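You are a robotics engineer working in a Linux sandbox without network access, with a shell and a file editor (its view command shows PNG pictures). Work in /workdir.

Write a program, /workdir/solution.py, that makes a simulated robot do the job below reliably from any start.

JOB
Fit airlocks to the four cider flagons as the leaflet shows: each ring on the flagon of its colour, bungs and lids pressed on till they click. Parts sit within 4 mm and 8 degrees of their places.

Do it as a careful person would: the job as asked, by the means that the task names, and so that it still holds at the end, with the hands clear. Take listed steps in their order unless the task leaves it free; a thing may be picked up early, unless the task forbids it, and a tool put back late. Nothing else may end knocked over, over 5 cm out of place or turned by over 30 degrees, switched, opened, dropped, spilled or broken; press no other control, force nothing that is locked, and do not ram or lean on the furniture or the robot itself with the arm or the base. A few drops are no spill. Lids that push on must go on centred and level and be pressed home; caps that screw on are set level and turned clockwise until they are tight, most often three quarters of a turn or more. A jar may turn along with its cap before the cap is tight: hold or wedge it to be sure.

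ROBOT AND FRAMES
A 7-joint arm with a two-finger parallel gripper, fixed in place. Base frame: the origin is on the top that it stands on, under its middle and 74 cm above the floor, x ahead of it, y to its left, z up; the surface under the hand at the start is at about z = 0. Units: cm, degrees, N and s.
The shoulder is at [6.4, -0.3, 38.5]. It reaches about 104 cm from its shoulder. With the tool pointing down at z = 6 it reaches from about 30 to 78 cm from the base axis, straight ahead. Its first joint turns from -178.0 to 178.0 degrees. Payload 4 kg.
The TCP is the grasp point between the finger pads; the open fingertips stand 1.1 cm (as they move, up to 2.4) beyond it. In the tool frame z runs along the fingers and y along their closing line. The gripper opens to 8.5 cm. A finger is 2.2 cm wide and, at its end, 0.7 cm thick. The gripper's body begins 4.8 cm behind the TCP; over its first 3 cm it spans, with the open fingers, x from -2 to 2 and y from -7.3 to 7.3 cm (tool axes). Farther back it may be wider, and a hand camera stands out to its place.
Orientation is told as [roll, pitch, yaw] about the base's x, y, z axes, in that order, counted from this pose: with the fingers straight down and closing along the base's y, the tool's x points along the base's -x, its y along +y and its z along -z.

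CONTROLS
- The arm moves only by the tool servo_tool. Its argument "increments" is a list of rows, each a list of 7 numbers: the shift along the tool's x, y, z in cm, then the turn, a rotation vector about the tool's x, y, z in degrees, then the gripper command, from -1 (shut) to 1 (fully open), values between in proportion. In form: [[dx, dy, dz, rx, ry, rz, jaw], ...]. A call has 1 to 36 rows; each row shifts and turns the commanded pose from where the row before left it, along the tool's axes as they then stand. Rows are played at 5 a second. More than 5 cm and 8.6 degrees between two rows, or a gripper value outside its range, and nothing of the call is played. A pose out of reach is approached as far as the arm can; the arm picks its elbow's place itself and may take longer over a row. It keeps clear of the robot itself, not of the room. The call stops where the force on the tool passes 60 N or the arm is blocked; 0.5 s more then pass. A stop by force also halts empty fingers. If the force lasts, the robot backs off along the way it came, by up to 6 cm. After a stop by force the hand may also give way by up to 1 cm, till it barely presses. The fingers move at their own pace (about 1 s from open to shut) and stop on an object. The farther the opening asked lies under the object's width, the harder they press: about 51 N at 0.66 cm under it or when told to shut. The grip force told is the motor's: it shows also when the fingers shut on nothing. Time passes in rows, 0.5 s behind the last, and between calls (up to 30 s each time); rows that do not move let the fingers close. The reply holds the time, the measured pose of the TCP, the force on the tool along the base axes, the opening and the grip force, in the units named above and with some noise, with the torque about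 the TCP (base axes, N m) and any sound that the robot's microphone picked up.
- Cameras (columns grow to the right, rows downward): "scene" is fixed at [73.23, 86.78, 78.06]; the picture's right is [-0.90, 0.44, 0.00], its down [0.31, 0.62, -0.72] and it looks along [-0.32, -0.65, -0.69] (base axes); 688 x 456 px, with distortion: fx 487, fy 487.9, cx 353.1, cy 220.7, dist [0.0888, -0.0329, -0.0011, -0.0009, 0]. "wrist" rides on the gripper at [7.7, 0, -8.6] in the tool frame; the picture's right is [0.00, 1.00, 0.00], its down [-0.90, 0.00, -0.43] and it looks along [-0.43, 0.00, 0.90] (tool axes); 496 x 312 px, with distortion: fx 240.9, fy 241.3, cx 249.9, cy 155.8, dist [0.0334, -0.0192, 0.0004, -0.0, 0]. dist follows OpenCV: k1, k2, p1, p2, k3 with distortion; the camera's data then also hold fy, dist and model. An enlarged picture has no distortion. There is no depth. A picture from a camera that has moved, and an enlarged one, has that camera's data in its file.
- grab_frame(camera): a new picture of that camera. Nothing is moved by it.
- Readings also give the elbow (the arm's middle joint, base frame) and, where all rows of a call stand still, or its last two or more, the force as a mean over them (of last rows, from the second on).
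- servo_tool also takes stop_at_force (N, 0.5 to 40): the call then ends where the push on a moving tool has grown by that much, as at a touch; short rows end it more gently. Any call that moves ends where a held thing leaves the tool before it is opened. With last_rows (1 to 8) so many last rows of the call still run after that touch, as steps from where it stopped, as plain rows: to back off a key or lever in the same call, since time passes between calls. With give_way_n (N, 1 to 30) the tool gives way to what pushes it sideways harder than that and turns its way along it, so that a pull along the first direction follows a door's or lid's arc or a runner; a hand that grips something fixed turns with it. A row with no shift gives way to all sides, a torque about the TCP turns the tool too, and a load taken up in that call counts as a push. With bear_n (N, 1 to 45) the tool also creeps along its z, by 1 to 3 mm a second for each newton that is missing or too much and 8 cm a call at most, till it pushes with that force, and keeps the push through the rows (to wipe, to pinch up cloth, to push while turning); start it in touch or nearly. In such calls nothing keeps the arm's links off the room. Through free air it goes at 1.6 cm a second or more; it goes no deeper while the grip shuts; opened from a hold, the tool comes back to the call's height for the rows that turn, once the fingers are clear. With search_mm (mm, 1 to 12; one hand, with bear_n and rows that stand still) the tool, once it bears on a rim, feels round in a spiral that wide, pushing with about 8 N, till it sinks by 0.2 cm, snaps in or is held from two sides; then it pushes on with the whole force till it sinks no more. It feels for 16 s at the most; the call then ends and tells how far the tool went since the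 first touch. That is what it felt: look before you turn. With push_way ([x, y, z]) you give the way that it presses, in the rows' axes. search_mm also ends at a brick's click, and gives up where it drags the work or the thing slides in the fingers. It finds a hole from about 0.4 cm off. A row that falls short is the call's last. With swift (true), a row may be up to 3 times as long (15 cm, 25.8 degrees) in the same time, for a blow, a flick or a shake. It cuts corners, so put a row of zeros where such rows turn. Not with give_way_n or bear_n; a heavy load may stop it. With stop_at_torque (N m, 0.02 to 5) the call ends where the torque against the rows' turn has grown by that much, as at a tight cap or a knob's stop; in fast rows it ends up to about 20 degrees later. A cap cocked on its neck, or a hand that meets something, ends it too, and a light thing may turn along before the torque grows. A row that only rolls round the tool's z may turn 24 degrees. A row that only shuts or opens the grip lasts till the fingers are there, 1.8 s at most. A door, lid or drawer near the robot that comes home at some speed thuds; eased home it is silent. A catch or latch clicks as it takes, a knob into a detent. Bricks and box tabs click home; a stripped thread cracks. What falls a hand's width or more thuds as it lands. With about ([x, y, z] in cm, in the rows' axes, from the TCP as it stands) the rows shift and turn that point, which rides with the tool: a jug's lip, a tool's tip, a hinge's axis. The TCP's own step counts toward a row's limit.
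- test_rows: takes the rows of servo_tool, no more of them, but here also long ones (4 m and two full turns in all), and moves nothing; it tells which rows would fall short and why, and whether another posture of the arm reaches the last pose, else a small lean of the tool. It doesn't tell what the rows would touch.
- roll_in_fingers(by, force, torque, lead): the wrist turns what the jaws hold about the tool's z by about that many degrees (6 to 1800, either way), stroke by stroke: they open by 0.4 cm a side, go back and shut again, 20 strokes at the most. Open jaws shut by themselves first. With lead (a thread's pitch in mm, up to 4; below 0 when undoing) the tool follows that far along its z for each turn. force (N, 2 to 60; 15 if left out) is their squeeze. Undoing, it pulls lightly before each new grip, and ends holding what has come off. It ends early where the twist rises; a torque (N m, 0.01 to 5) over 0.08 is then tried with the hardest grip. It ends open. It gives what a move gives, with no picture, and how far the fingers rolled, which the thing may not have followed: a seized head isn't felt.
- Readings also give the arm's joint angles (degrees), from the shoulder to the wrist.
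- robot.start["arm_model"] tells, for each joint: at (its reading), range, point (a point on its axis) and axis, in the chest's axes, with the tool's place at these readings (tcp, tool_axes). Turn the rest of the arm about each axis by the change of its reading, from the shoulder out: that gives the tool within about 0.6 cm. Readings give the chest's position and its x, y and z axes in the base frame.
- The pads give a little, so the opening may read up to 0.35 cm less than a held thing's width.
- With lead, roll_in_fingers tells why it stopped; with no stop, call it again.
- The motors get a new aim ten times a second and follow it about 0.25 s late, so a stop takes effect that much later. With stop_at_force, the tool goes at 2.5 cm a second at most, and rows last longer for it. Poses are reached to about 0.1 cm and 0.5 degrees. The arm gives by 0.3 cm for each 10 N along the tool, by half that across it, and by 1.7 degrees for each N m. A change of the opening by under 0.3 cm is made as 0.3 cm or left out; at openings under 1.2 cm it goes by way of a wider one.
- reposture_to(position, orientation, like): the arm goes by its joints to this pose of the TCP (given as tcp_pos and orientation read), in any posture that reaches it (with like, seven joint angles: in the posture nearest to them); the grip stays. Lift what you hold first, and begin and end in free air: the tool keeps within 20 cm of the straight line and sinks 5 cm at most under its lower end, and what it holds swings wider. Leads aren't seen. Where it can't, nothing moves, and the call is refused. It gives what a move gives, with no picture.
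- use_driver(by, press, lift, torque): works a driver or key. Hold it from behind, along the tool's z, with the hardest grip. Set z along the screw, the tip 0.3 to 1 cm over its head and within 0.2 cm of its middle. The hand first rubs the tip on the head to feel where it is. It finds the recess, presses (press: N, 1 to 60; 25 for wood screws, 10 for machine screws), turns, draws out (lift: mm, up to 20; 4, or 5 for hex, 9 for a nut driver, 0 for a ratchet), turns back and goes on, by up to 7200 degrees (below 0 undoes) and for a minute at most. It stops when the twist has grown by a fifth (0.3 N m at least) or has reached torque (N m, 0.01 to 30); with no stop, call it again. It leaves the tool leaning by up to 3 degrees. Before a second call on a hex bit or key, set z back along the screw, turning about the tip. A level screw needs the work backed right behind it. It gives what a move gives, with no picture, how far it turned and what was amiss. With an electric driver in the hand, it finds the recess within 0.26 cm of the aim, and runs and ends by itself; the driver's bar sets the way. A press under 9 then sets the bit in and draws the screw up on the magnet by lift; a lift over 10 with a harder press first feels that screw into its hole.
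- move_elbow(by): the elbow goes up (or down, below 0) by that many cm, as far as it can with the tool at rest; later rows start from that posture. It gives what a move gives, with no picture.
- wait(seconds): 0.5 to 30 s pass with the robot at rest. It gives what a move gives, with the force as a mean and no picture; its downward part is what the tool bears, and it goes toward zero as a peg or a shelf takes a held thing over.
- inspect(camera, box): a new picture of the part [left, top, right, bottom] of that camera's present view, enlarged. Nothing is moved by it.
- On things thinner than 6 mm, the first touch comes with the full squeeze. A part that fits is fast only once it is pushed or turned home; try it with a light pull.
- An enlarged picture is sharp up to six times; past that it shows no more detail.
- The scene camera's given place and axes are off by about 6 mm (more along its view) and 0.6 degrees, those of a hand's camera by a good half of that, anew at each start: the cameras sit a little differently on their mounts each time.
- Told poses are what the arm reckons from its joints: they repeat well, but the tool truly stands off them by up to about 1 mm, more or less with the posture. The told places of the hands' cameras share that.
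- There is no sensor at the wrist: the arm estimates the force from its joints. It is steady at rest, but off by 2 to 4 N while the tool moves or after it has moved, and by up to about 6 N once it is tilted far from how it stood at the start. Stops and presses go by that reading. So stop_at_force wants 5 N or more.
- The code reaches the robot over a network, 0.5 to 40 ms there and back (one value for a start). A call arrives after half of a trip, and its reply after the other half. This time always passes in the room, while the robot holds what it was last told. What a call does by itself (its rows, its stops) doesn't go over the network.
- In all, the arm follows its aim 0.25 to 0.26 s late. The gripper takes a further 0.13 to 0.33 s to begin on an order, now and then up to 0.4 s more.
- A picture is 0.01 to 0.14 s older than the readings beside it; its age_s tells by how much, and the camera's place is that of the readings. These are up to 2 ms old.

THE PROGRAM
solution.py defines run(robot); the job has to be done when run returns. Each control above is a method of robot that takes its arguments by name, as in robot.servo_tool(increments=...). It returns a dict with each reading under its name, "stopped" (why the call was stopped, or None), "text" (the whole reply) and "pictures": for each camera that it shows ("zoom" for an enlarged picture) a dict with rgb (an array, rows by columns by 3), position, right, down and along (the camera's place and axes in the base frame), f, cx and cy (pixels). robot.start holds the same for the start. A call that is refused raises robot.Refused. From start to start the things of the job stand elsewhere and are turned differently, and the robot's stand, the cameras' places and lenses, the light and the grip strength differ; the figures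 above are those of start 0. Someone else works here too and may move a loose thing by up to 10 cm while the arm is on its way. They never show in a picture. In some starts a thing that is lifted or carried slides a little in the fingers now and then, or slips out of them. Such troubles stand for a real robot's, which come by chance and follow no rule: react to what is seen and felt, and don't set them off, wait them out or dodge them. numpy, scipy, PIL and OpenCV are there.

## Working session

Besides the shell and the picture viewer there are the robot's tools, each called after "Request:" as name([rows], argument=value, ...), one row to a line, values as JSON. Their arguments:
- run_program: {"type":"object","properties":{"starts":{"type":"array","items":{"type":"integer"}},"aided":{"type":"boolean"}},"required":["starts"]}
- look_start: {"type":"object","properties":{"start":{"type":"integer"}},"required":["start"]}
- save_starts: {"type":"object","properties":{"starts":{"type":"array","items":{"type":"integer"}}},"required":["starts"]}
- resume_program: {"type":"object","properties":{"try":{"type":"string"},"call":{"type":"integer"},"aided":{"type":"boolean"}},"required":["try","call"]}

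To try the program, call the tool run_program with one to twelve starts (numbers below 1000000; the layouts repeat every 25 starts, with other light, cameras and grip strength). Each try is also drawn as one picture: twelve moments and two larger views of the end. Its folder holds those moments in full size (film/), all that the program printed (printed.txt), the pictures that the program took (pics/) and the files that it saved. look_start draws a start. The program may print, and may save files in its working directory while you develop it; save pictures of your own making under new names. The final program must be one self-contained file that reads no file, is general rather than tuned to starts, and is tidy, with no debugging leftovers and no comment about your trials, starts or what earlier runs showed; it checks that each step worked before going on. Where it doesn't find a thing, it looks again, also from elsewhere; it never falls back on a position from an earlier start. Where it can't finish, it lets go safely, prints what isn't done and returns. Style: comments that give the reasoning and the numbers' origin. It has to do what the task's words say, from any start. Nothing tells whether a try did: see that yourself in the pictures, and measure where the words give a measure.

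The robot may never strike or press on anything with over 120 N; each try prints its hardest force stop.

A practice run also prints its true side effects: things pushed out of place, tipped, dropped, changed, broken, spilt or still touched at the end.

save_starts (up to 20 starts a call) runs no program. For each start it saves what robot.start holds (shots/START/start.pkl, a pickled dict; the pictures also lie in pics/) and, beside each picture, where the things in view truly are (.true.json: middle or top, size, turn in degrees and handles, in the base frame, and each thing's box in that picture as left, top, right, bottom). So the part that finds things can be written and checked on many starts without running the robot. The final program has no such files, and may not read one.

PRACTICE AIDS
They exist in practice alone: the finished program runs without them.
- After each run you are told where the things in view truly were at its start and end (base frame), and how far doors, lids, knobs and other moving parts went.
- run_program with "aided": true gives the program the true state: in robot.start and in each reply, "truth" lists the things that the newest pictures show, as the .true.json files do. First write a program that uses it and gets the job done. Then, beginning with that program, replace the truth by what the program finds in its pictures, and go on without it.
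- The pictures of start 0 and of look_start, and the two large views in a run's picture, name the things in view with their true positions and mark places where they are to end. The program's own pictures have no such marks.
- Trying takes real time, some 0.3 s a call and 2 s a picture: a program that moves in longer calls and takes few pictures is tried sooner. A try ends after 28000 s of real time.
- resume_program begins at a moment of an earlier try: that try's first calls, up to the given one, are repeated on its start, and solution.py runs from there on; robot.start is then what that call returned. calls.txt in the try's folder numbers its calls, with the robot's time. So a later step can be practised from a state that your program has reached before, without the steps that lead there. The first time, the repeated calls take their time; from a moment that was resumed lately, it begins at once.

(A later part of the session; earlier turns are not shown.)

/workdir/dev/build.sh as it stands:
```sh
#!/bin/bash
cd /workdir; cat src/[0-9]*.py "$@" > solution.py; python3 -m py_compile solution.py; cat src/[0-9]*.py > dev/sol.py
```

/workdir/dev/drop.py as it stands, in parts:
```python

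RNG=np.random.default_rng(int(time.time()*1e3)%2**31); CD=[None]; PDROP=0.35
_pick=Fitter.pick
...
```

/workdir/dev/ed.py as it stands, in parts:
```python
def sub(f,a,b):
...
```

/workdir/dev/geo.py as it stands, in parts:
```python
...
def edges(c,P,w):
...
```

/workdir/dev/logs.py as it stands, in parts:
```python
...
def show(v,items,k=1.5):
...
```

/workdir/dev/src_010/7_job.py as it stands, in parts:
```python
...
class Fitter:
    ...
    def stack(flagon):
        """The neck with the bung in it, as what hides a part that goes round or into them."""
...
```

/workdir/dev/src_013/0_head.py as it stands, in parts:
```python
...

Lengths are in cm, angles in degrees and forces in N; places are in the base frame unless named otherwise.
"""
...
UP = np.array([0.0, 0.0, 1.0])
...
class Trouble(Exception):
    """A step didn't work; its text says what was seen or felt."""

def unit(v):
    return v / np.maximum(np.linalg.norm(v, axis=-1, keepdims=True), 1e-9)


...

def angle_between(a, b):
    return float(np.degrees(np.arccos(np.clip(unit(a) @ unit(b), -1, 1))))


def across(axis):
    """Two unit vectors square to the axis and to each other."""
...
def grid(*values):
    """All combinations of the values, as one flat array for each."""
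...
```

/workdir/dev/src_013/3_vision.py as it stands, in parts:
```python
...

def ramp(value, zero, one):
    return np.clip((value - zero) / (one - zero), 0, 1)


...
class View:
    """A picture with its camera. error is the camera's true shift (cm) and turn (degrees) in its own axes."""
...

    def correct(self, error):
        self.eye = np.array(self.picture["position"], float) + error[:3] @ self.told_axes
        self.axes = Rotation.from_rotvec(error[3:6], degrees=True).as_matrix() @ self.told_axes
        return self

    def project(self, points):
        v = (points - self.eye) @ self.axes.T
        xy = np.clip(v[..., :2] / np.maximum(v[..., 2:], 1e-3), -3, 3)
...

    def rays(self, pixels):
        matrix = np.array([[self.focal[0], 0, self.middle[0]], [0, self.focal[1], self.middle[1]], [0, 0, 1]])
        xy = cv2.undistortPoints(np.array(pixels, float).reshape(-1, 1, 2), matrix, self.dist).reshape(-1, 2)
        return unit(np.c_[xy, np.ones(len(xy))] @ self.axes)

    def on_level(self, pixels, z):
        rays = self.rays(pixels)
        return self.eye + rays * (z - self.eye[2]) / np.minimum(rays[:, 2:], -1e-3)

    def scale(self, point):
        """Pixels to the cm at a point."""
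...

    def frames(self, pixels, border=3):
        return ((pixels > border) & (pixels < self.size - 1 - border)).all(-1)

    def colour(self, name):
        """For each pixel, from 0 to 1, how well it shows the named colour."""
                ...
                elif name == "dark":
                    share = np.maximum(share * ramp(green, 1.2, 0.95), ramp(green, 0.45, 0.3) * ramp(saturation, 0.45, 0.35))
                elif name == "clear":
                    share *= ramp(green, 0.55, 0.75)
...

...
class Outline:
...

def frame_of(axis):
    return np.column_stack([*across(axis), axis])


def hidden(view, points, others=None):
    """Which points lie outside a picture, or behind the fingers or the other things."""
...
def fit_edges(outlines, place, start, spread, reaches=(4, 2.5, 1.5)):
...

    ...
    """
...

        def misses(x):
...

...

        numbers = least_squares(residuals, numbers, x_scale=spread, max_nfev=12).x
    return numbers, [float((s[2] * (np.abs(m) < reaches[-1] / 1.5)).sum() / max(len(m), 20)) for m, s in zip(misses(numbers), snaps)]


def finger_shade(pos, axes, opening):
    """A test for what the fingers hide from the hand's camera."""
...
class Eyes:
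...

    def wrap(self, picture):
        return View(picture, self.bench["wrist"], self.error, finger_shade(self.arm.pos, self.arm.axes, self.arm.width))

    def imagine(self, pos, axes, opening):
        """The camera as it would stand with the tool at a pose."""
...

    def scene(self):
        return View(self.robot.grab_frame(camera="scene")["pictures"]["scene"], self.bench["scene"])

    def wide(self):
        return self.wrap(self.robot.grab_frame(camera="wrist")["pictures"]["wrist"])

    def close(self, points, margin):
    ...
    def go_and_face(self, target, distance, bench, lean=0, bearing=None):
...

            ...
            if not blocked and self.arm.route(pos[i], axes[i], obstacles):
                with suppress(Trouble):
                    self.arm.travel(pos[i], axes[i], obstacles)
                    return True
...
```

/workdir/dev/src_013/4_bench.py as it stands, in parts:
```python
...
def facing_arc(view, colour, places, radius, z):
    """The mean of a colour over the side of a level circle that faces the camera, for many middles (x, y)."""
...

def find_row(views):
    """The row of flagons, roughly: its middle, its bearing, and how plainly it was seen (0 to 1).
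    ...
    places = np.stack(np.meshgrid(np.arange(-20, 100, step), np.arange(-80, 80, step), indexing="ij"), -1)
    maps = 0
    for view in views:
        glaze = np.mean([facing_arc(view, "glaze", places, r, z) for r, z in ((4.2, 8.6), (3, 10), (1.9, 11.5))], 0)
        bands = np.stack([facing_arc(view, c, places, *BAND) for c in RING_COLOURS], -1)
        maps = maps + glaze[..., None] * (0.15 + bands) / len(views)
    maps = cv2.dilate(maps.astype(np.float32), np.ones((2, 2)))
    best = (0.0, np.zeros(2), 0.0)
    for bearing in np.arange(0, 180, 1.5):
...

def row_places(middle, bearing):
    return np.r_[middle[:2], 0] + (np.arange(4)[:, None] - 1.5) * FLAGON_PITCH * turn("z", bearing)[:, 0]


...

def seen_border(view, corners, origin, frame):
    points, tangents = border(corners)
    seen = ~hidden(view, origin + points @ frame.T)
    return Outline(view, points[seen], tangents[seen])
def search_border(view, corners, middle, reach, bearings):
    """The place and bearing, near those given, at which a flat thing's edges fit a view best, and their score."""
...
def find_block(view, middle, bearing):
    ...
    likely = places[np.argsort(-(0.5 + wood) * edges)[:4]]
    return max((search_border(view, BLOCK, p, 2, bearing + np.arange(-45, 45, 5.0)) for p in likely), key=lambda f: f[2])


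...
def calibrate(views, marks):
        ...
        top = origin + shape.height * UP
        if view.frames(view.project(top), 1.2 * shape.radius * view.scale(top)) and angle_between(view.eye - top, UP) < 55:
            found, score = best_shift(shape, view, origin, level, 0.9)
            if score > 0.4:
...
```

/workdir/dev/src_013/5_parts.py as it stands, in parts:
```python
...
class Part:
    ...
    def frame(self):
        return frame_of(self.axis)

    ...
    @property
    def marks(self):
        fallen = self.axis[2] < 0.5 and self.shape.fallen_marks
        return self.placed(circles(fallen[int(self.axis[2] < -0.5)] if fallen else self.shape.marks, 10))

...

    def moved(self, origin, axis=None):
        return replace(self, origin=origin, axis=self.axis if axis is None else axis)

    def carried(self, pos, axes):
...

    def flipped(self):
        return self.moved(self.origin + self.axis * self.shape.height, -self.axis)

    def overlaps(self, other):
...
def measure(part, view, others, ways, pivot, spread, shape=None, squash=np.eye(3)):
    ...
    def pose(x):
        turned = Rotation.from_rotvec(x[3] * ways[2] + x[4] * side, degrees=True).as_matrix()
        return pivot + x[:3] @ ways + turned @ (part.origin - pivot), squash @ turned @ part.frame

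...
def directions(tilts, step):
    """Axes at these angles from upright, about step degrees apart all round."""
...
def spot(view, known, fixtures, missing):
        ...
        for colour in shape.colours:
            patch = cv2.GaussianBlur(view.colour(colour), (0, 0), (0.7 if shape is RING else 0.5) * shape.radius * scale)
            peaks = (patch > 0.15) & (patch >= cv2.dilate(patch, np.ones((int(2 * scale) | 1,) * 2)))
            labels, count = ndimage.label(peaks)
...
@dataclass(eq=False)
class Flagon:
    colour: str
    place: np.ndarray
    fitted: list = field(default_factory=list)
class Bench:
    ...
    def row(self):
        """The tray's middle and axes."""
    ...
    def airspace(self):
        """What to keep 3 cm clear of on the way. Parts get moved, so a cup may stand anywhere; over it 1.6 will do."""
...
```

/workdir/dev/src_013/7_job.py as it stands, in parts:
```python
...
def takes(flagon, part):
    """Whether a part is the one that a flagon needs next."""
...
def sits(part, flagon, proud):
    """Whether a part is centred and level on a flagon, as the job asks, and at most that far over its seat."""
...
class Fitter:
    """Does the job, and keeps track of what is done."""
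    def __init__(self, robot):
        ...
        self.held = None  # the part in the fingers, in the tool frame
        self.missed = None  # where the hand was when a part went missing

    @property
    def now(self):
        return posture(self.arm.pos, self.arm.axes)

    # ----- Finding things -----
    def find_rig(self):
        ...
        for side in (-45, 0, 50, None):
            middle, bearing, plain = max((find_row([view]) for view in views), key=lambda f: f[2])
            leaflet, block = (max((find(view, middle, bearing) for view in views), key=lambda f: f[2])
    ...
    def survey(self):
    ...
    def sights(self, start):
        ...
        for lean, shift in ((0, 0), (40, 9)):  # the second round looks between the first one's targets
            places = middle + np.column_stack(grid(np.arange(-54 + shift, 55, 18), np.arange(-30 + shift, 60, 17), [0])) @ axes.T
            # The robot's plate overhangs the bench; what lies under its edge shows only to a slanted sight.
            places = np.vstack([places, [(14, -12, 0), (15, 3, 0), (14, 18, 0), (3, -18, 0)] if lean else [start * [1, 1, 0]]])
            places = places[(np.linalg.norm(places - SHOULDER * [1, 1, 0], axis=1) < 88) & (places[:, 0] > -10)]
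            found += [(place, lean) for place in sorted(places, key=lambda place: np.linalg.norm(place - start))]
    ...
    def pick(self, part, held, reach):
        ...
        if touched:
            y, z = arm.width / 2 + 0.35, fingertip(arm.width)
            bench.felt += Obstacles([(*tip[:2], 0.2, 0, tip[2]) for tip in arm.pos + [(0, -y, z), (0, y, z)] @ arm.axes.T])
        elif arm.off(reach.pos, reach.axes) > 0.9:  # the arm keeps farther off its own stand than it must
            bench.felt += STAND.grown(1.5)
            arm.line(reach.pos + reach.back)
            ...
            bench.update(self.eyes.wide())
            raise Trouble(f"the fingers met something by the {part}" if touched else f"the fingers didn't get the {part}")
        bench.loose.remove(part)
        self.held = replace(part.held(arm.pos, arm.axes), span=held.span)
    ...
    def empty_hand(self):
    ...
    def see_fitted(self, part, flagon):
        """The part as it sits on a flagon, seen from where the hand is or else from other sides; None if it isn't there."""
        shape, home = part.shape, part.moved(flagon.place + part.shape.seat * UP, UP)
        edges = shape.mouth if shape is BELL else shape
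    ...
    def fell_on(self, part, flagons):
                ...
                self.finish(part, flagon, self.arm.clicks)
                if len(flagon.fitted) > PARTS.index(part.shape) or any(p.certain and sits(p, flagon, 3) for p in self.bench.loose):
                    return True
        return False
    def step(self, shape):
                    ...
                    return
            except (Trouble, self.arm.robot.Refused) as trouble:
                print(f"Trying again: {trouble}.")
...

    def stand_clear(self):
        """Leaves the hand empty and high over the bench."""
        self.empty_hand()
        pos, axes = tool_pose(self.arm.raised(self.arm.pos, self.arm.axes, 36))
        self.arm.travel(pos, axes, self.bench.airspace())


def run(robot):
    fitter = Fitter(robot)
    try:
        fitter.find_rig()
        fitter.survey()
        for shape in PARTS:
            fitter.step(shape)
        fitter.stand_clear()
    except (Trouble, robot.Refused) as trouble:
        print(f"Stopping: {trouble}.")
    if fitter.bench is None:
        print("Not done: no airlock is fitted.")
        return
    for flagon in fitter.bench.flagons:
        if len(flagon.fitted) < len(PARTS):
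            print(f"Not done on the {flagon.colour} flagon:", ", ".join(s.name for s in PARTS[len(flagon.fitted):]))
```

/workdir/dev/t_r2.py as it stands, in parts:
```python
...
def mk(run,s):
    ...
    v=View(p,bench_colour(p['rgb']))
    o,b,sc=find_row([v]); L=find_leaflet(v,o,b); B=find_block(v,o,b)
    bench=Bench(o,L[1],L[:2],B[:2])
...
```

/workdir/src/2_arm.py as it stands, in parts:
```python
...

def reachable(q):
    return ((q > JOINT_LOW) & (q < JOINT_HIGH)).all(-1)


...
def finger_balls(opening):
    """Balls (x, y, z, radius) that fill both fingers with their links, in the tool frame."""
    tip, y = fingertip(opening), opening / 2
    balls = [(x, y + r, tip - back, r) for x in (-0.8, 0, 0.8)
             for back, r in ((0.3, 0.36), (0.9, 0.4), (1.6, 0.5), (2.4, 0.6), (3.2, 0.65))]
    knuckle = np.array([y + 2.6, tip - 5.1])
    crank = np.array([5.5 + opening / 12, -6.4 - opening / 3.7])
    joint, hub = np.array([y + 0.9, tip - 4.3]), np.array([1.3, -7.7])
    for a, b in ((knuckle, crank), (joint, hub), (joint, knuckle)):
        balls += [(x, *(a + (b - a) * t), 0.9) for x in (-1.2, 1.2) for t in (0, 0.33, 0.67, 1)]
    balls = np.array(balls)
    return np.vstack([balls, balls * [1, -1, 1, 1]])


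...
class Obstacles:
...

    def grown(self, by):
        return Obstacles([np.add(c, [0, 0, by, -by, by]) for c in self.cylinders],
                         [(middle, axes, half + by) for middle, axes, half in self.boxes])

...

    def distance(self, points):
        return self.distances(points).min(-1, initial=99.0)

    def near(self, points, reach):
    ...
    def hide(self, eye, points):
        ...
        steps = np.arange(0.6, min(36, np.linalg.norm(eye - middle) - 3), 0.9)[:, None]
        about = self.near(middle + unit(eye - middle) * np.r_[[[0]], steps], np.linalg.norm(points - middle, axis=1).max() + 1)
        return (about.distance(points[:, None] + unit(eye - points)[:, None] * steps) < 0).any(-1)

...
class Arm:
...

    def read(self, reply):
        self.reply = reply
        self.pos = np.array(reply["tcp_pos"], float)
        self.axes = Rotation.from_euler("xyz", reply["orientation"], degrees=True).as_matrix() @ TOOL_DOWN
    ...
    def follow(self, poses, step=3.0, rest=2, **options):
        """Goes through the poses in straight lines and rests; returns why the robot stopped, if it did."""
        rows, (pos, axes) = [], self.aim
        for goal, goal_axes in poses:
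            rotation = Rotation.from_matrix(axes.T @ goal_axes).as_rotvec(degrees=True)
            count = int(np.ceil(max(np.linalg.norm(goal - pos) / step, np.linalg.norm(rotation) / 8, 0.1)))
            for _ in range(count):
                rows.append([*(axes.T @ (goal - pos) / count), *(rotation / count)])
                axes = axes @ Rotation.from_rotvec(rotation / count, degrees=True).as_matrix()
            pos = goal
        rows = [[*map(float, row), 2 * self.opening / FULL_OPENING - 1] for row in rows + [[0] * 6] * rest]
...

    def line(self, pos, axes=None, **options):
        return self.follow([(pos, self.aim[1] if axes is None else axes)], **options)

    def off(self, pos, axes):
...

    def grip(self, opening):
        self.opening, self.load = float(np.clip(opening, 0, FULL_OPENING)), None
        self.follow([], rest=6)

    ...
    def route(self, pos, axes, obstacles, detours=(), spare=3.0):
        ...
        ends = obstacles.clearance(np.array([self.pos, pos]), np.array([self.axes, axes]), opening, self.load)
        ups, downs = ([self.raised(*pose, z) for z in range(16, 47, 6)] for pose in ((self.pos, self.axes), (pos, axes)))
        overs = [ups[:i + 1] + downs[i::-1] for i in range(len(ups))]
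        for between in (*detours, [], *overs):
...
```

```bash
cd /workdir && cp -r src dev/src_014a && python3 - <<'E'
import sys; sys.path.insert(0,'dev')
from ed import sub
sub('0_head.py','''Lengths are in cm,''','''The scene camera gives the rough layout; the hand's camera, once its mount is measured, gives the places. Each
part is measured from over it, again in the fingers and against its flagon, set on by feel, pressed till it clicks
if it is a bung or a lid, and looked at where it sits. A part that is moved or slips out is sought and taken anew.

Lengths are in cm,''')
sub('0_head.py','''def unit(v):
''','''def unit(v):
    """One or many vectors, scaled to length 1."""
''')
sub('0_head.py','''def angle_between(a, b):
''','''def angle_between(a, b):
    """The angle between two directions."""
''')
sub('2_arm.py','''def reachable(q):
''','''def reachable(q):
    """Which postures keep all joints within their ranges."""
''')
sub('2_arm.py','''    def grown(self, by):
''','''    def grown(self, by):
        """The same, larger on all sides."""
''')
sub('2_arm.py','''    def distance(self, points):
''','''    def distance(self, points):
        """From each point to the nearest obstacle."""
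''')
sub('2_arm.py','''        about = self.near(middle + unit(eye - middle) * np.r_[[[0]], steps], np.linalg.norm(points - middle, axis=1).max() + 1)
''','''        sight = middle + unit(eye - middle) * np.r_[[[0]], steps]
        about = self.near(sight, np.linalg.norm(points - middle, axis=1).max() + 1)
''')
sub('2_arm.py','''        ups, downs = ([self.raised(*pose, z) for z in range(16, 47, 6)] for pose in ((self.pos, self.axes), (pos, axes)))
''','''        ups = [self.raised(self.pos, self.axes, z) for z in range(16, 47, 6)]
        downs = [self.raised(pos, axes, z) for z in range(16, 47, 6)]
''')
sub('2_arm.py','''    def read(self, reply):
''','''    def read(self, reply):
        """Takes in the readings of a reply, and counts the clicks that were heard."""
''')
sub('2_arm.py','''    def line(self, pos, axes=None, **options):
''','''    def line(self, pos, axes=None, **options):
        """Goes straight to one pose."""
''')
sub('2_arm.py','''    def grip(self, opening):
''','''    def grip(self, opening):
        """Opens or shuts the fingers, and gives them the time that it takes."""
''')
sub('2_arm.py','''        rows, (pos, axes) = [], self.aim
        for goal, goal_axes in poses:
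            rotation = Rotation.from_matrix(axes.T @ goal_axes).as_rotvec(degrees=True)
            count = int(np.ceil(max(np.linalg.norm(goal - pos) / step, np.linalg.norm(rotation) / 8, 0.1)))
            for _ in range(count):
                rows.append([*(axes.T @ (goal - pos) / count), *(rotation / count)])
                axes = axes @ Rotation.from_rotvec(rotation / count, degrees=True).as_matrix()
''','''        rows, (pos, axes) = [], self.aim
        for goal, goal_axes in poses:  # a row may shift by 5 cm and turn by 8.6 degrees, and a call may have 36
            by = Rotation.from_matrix(axes.T @ goal_axes).as_rotvec(degrees=True)
            count = int(np.ceil(max(np.linalg.norm(goal - pos) / step, np.linalg.norm(by) / 8, 0.1)))
            for _ in range(count):
                rows.append([*(axes.T @ (goal - pos) / count), *(by / count)])
                axes = axes @ rotation(by / count)
''')
sub('3_vision.py','''def ramp(value, zero, one):
''','''def ramp(value, zero, one):
    """A soft threshold: 0 up to the one bound, and 1 from the other on."""
''')
sub('3_vision.py','''        self.axes = Rotation.from_rotvec(error[3:6], degrees=True).as_matrix() @ self.told_axes
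        return self

    def project(self, points):
''','''        self.axes = rotation(error[3:6]) @ self.told_axes

    def project(self, points):
        """The pixels of points, by OpenCV's lens model."""
''')
sub('3_vision.py','''    def correct(self, error):
''','''    def correct(self, error):
        """Puts the camera where it truly is."""
''')
sub('3_vision.py','''    def rays(self, pixels):
''','''    def rays(self, pixels):
        """The directions in which these pixels look."""
''')
sub('3_vision.py','''    def on_level(self, pixels, z):
''','''    def on_level(self, pixels, z):
        """The points at a height that these pixels show."""
''')
sub('3_vision.py','''    def frames(self, pixels, border=3):
        return ((pixels > border) & (pixels < self.size - 1 - border)).all(-1)''','''    def frames(self, pixels, margin=3):
        """Which pixels lie in the picture."""
        return ((pixels > margin) & (pixels < self.size - 1 - margin)).all(-1)''')
sub('3_vision.py','''                    share = np.maximum(share * ramp(green, 1.2, 0.95), ramp(green, 0.45, 0.3) * ramp(saturation, 0.45, 0.35))
''','''                    black = ramp(green, 0.45, 0.3) * ramp(saturation, 0.45, 0.35)
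                    share = np.maximum(share * ramp(green, 1.2, 0.95), black)
''')
sub('3_vision.py','''def frame_of(axis):
    return np.column_stack([*across(axis), axis])


''','')
sub('5_parts.py','''        return frame_of(self.axis)''','''        return np.column_stack([*across(self.axis), self.axis])''')
sub('3_vision.py','''    return numbers, [float((s[2] * (np.abs(m) < reaches[-1] / 1.5)).sum() / max(len(m), 20)) for m, s in zip(misses(numbers), snaps)]
''','''    return numbers, [float((weight * (np.abs(miss) < reaches[-1] / 1.5)).sum() / max(len(miss), 20))
                     for miss, (_, _, weight) in zip(misses(numbers), snaps)]
''')
sub('3_vision.py','''    tip, y = fingertip(opening), opening / 2

    def shade(eye, points):
        eye, points = (eye - pos) @ axes, (points - pos) @ axes
        rays = points[..., None, :] + (eye - points)[..., None, :] * np.linspace(0, 1, 2)[:, None]
        shaded = np.zeros(points.shape[:-1], bool)
        boxes = [((-1.2, y - 0.05, tip - 4), (1.2, y + 1.4, tip + 0.1)), ((-2.1, y + 0.2, -9), (2.1, y + 3.6, tip - 3.2)),
                 ((-2.1, 0, -9), (2.1, y + 1, -4.8))]
        for (low, high), side in product(boxes, (1, -1)):
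            a, b = rays[..., 0, :] * [1, side, 1], rays[..., 1, :] * [1, side, 1]
''','''    tip, y = fingertip(opening), opening / 2
    boxes = [((-1.2, y - 0.05, tip - 4), (1.2, y + 1.4, tip + 0.1)),  # a finger,
             ((-2.1, y + 0.2, -9), (2.1, y + 3.6, tip - 3.2)),  # its links,
             ((-2.1, 0, -9), (2.1, y + 1, -4.8))]  # and half of the palm

    def shade(eye, points):
        eye, points = (eye - pos) @ axes, (points - pos) @ axes
        shaded = np.zeros(points.shape[:-1], bool)
        for (low, high), side in product(boxes, (1, -1)):
            a, b = points * [1, side, 1], eye * [1, side, 1]
''')
sub('3_vision.py','''    def wrap(self, picture):
        return View(picture, self.bench["wrist"], self.error, finger_shade(self.arm.pos, self.arm.axes, self.arm.width))
''','''    def wrap(self, picture):
        """The view for a picture that the hand's camera has just taken."""
        return View(picture, self.bench["wrist"], self.error, finger_shade(self.arm.pos, self.arm.axes, self.arm.width))
''')
sub('3_vision.py','''    def scene(self):
''','''    def scene(self):
        """A new picture of the fixed camera."""
''')
sub('3_vision.py','''    def wide(self):
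''','''    def wide(self):
        """A new picture of all that the hand's camera sees."""
''')
sub('4_bench.py','''def find_row(views):''','''def find_row(view):''')
sub('4_bench.py','''    maps = 0
    for view in views:
        glaze = np.mean([facing_arc(view, "glaze", places, r, z) for r, z in ((4.2, 8.6), (3, 10), (1.9, 11.5))], 0)
        bands = np.stack([facing_arc(view, c, places, *BAND) for c in RING_COLOURS], -1)
        maps = maps + glaze[..., None] * (0.15 + bands) / len(views)
    maps = cv2.dilate(maps.astype(np.float32), np.ones((2, 2)))
''','''    glaze = np.mean([facing_arc(view, "glaze", places, r, z) for r, z in ((4.2, 8.6), (3, 10), (1.9, 11.5))], 0)
    bands = np.stack([facing_arc(view, c, places, *BAND) for c in RING_COLOURS], -1)
    maps = cv2.dilate(np.float32(glaze[..., None] * (0.15 + bands)), np.ones((2, 2)))
''')
sub('7_job.py','find_row([view])','find_row(view)')
sub('4_bench.py','''def row_places(middle, bearing):
''','''def row_places(middle, bearing):
    """The four flagons' places in such a row."""
''')
sub('4_bench.py','''def seen_border(view, corners, origin, frame):
''','''def seen_border(view, corners, origin, frame):
    """What a view shows of those edges."""
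''')
sub('4_bench.py','''    return max((search_border(view, BLOCK, p, 2, bearing + np.arange(-45, 45, 5.0)) for p in likely), key=lambda f: f[2])
''','''    bearings = bearing + np.arange(-45, 45, 5.0)
    return max((search_border(view, BLOCK, place, 2, bearings) for place in likely), key=lambda f: f[2])
''')
sub('4_bench.py','''        if view.frames(view.project(top), 1.2 * shape.radius * view.scale(top)) and angle_between(view.eye - top, UP) < 55:
''','''        whole = view.frames(view.project(top), 1.2 * shape.radius * view.scale(top))
        if whole and angle_between(view.eye - top, UP) < 55:
''')
sub('5_parts.py','''            patch = cv2.GaussianBlur(view.colour(colour), (0, 0), (0.7 if shape is RING else 0.5) * shape.radius * scale)
''','''            blur = (0.7 if shape is RING else 0.5) * shape.radius * scale  # enough to fill a ring's hole
            patch = cv2.GaussianBlur(view.colour(colour), (0, 0), blur)
''')
sub('5_parts.py','''        turned = Rotation.from_rotvec(x[3] * ways[2] + x[4] * side, degrees=True).as_matrix()
''','''        turned = rotation(x[3] * ways[2] + x[4] * side)
''')
sub('5_parts.py','''    def marks(self):
''','''    def marks(self):
        """Points at which its colour shows from above."""
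''')
sub('5_parts.py','''    def moved(self, origin, axis=None):
''','''    def moved(self, origin, axis=None):
        """The part in another pose."""
''')
sub('5_parts.py','''    def flipped(self):
''','''    def flipped(self):
        """The part in the same place, with its top and its foot swapped."""
''')
sub('5_parts.py','''class Flagon:
''','''class Flagon:
    """A flagon with the colour of its band, and the parts that are on it and checked."""
''')
sub('7_job.py','''            places = middle + np.column_stack(grid(np.arange(-54 + shift, 55, 18), np.arange(-30 + shift, 60, 17), [0])) @ axes.T
            # The robot's plate overhangs the bench; what lies under its edge shows only to a slanted sight.
            places = np.vstack([places, [(14, -12, 0), (15, 3, 0), (14, 18, 0), (3, -18, 0)] if lean else [start * [1, 1, 0]]])
''','''            steps = np.column_stack(grid(np.arange(-54 + shift, 55, 18), np.arange(-30 + shift, 60, 17), [0]))
            # The robot's plate overhangs the bench; what lies under its edge shows only to a slanted sight.
            more = [(14, -12, 0), (15, 3, 0), (14, 18, 0), (3, -18, 0)] if lean else [start * [1, 1, 0]]
            places = np.vstack([middle + steps @ axes.T, more])
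''')
sub('7_job.py','''            y, z = arm.width / 2 + 0.35, fingertip(arm.width)
            bench.felt += Obstacles([(*tip[:2], 0.2, 0, tip[2]) for tip in arm.pos + [(0, -y, z), (0, y, z)] @ arm.axes.T])
''','''            y, z = arm.width / 2 + 0.35, fingertip(arm.width)
            tips = arm.pos + [(0, -y, z), (0, y, z)] @ arm.axes.T
            bench.felt += Obstacles([(*tip[:2], 0.2, 0, tip[2]) for tip in tips])
''')
sub('7_job.py','''            raise Trouble(f"the fingers met something by the {part}" if touched else f"the fingers didn't get the {part}")
''','''            raise Trouble("the fingers " + ("met something by" if touched else "didn't get") + f" the {part}")
''')
sub('7_job.py','''        """The part as it sits on a flagon, seen from where the hand is or else from other sides; None if it isn't there."""
''','''        """The part as it sits on a flagon, seen from here or else from other sides; None if it isn't there."""
''')
sub('7_job.py','''                if len(flagon.fitted) > PARTS.index(part.shape) or any(p.certain and sits(p, flagon, 3) for p in self.bench.loose):
''','''                askew = any(p.certain and sits(p, flagon, 3) for p in self.bench.loose)
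                if askew or len(flagon.fitted) > PARTS.index(part.shape):
''')
sub('7_job.py','''    def now(self):
''','''    def now(self):
        """The arm's posture."""
''')
sub('7_job.py','''                with suppress(Trouble):
                    way()''','''                with suppress(*self.mishaps):
                    way()''')
sub('7_job.py','''        self.missed = None  # where the hand was when a part went missing
''','''        self.missed = None  # where the hand was when a part went missing
        self.mishaps = (Trouble, robot.Refused, ValueError)  # the last comes of a fit that has nothing to go on
''')
sub('7_job.py','''            except (Trouble, self.arm.robot.Refused) as trouble:''','''            except self.mishaps as trouble:''')
s=open('src/7_job.py').read()
a=s.index("    def stand_clear(self):")
s=s[:a]+'''    def stand_clear(self):
        """Leaves the hand empty and high over the bench."""
        self.empty_hand()
        pos, axes = tool_pose(self.arm.raised(self.arm.pos, self.arm.axes, 36))
        with suppress(*self.mishaps):
            self.arm.travel(pos, axes, self.bench.airspace())


def run(robot):
    """Does the leaflet's steps in their order, and prints what is left undone, if anything."""
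    fitter = Fitter(robot)
    try:
        fitter.find_rig()
        fitter.survey()
    except fitter.mishaps as trouble:
        print(f"Not done: no airlock is fitted, as {trouble}.")
        return
    for shape in PARTS:
        fitter.step(shape)
    fitter.stand_clear()
    for flagon in fitter.bench.flagons:
        if len(flagon.fitted) < len(PARTS):
            print(f"Not done on the {flagon.colour} flagon:", ", ".join(s.name for s in PARTS[len(flagon.fitted):]))
'''
open('src/7_job.py','w').write(s)
E
sed -i 's/find_row(\[v\])/find_row(v)/' dev/*.py
cat > dev/final.sh <<'E'
#!/bin/bash
cd /workdir; cat src/[0-9]*.py | grep -v '^ *note(' > solution.py; python3 -m py_compile solution.py
awk 'length>120 {print "long", FNR, length}' solution.py; grep -n 'note(' solution.py
E
chmod +x dev/final.sh; dev/final.sh; python3 - <<'E'
import ast,re
s=open('/workdir/solution.py').read(); t=ast.parse(s)
names=set()
for n in ast.walk(t):
    if isinstance(n,(ast.FunctionDef,ast.ClassDef)): names.add(n.name)
    if isinstance(n,ast.Name) and isinstance(n.ctx,ast.Store): names.add(n.id)
    if isinstance(n,ast.Attribute) and isinstance(n.ctx,ast.Store): names.add(n.attr)
    if isinstance(n,ast.arg): names.add(n.arg)
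    if isinstance(n,ast.alias): names.add(n.name)
print([n for n in names if len(re.findall(r'\b'+n+r'\b',s))<2])
# unused locals
for f in ast.walk(t):
    if isinstance(f,ast.FunctionDef):
        st={n.id for n in ast.walk(f) if isinstance(n,ast.Name) and isinstance(n.ctx,ast.Store)}|{a.arg for a in f.args.args}
        ld={n.id for n in ast.walk(f) if isinstance(n,ast.Name) and isinstance(n.ctx,ast.Load)}
        if st-ld-{'_','self'}: print(f.name,st-ld)
E
wc -l solution.py
```

```text
['__add__', 'run', 'numpy', '__str__']
1949 solution.py
```

```bash
cd /workdir && sed -i 's/PDROP=0.35/PDROP=0.2/' dev/drop.py && dev/build.sh dev/hooks.py dev/drop.py && cp -r src dev/src_014
```

```text
(no output)
```

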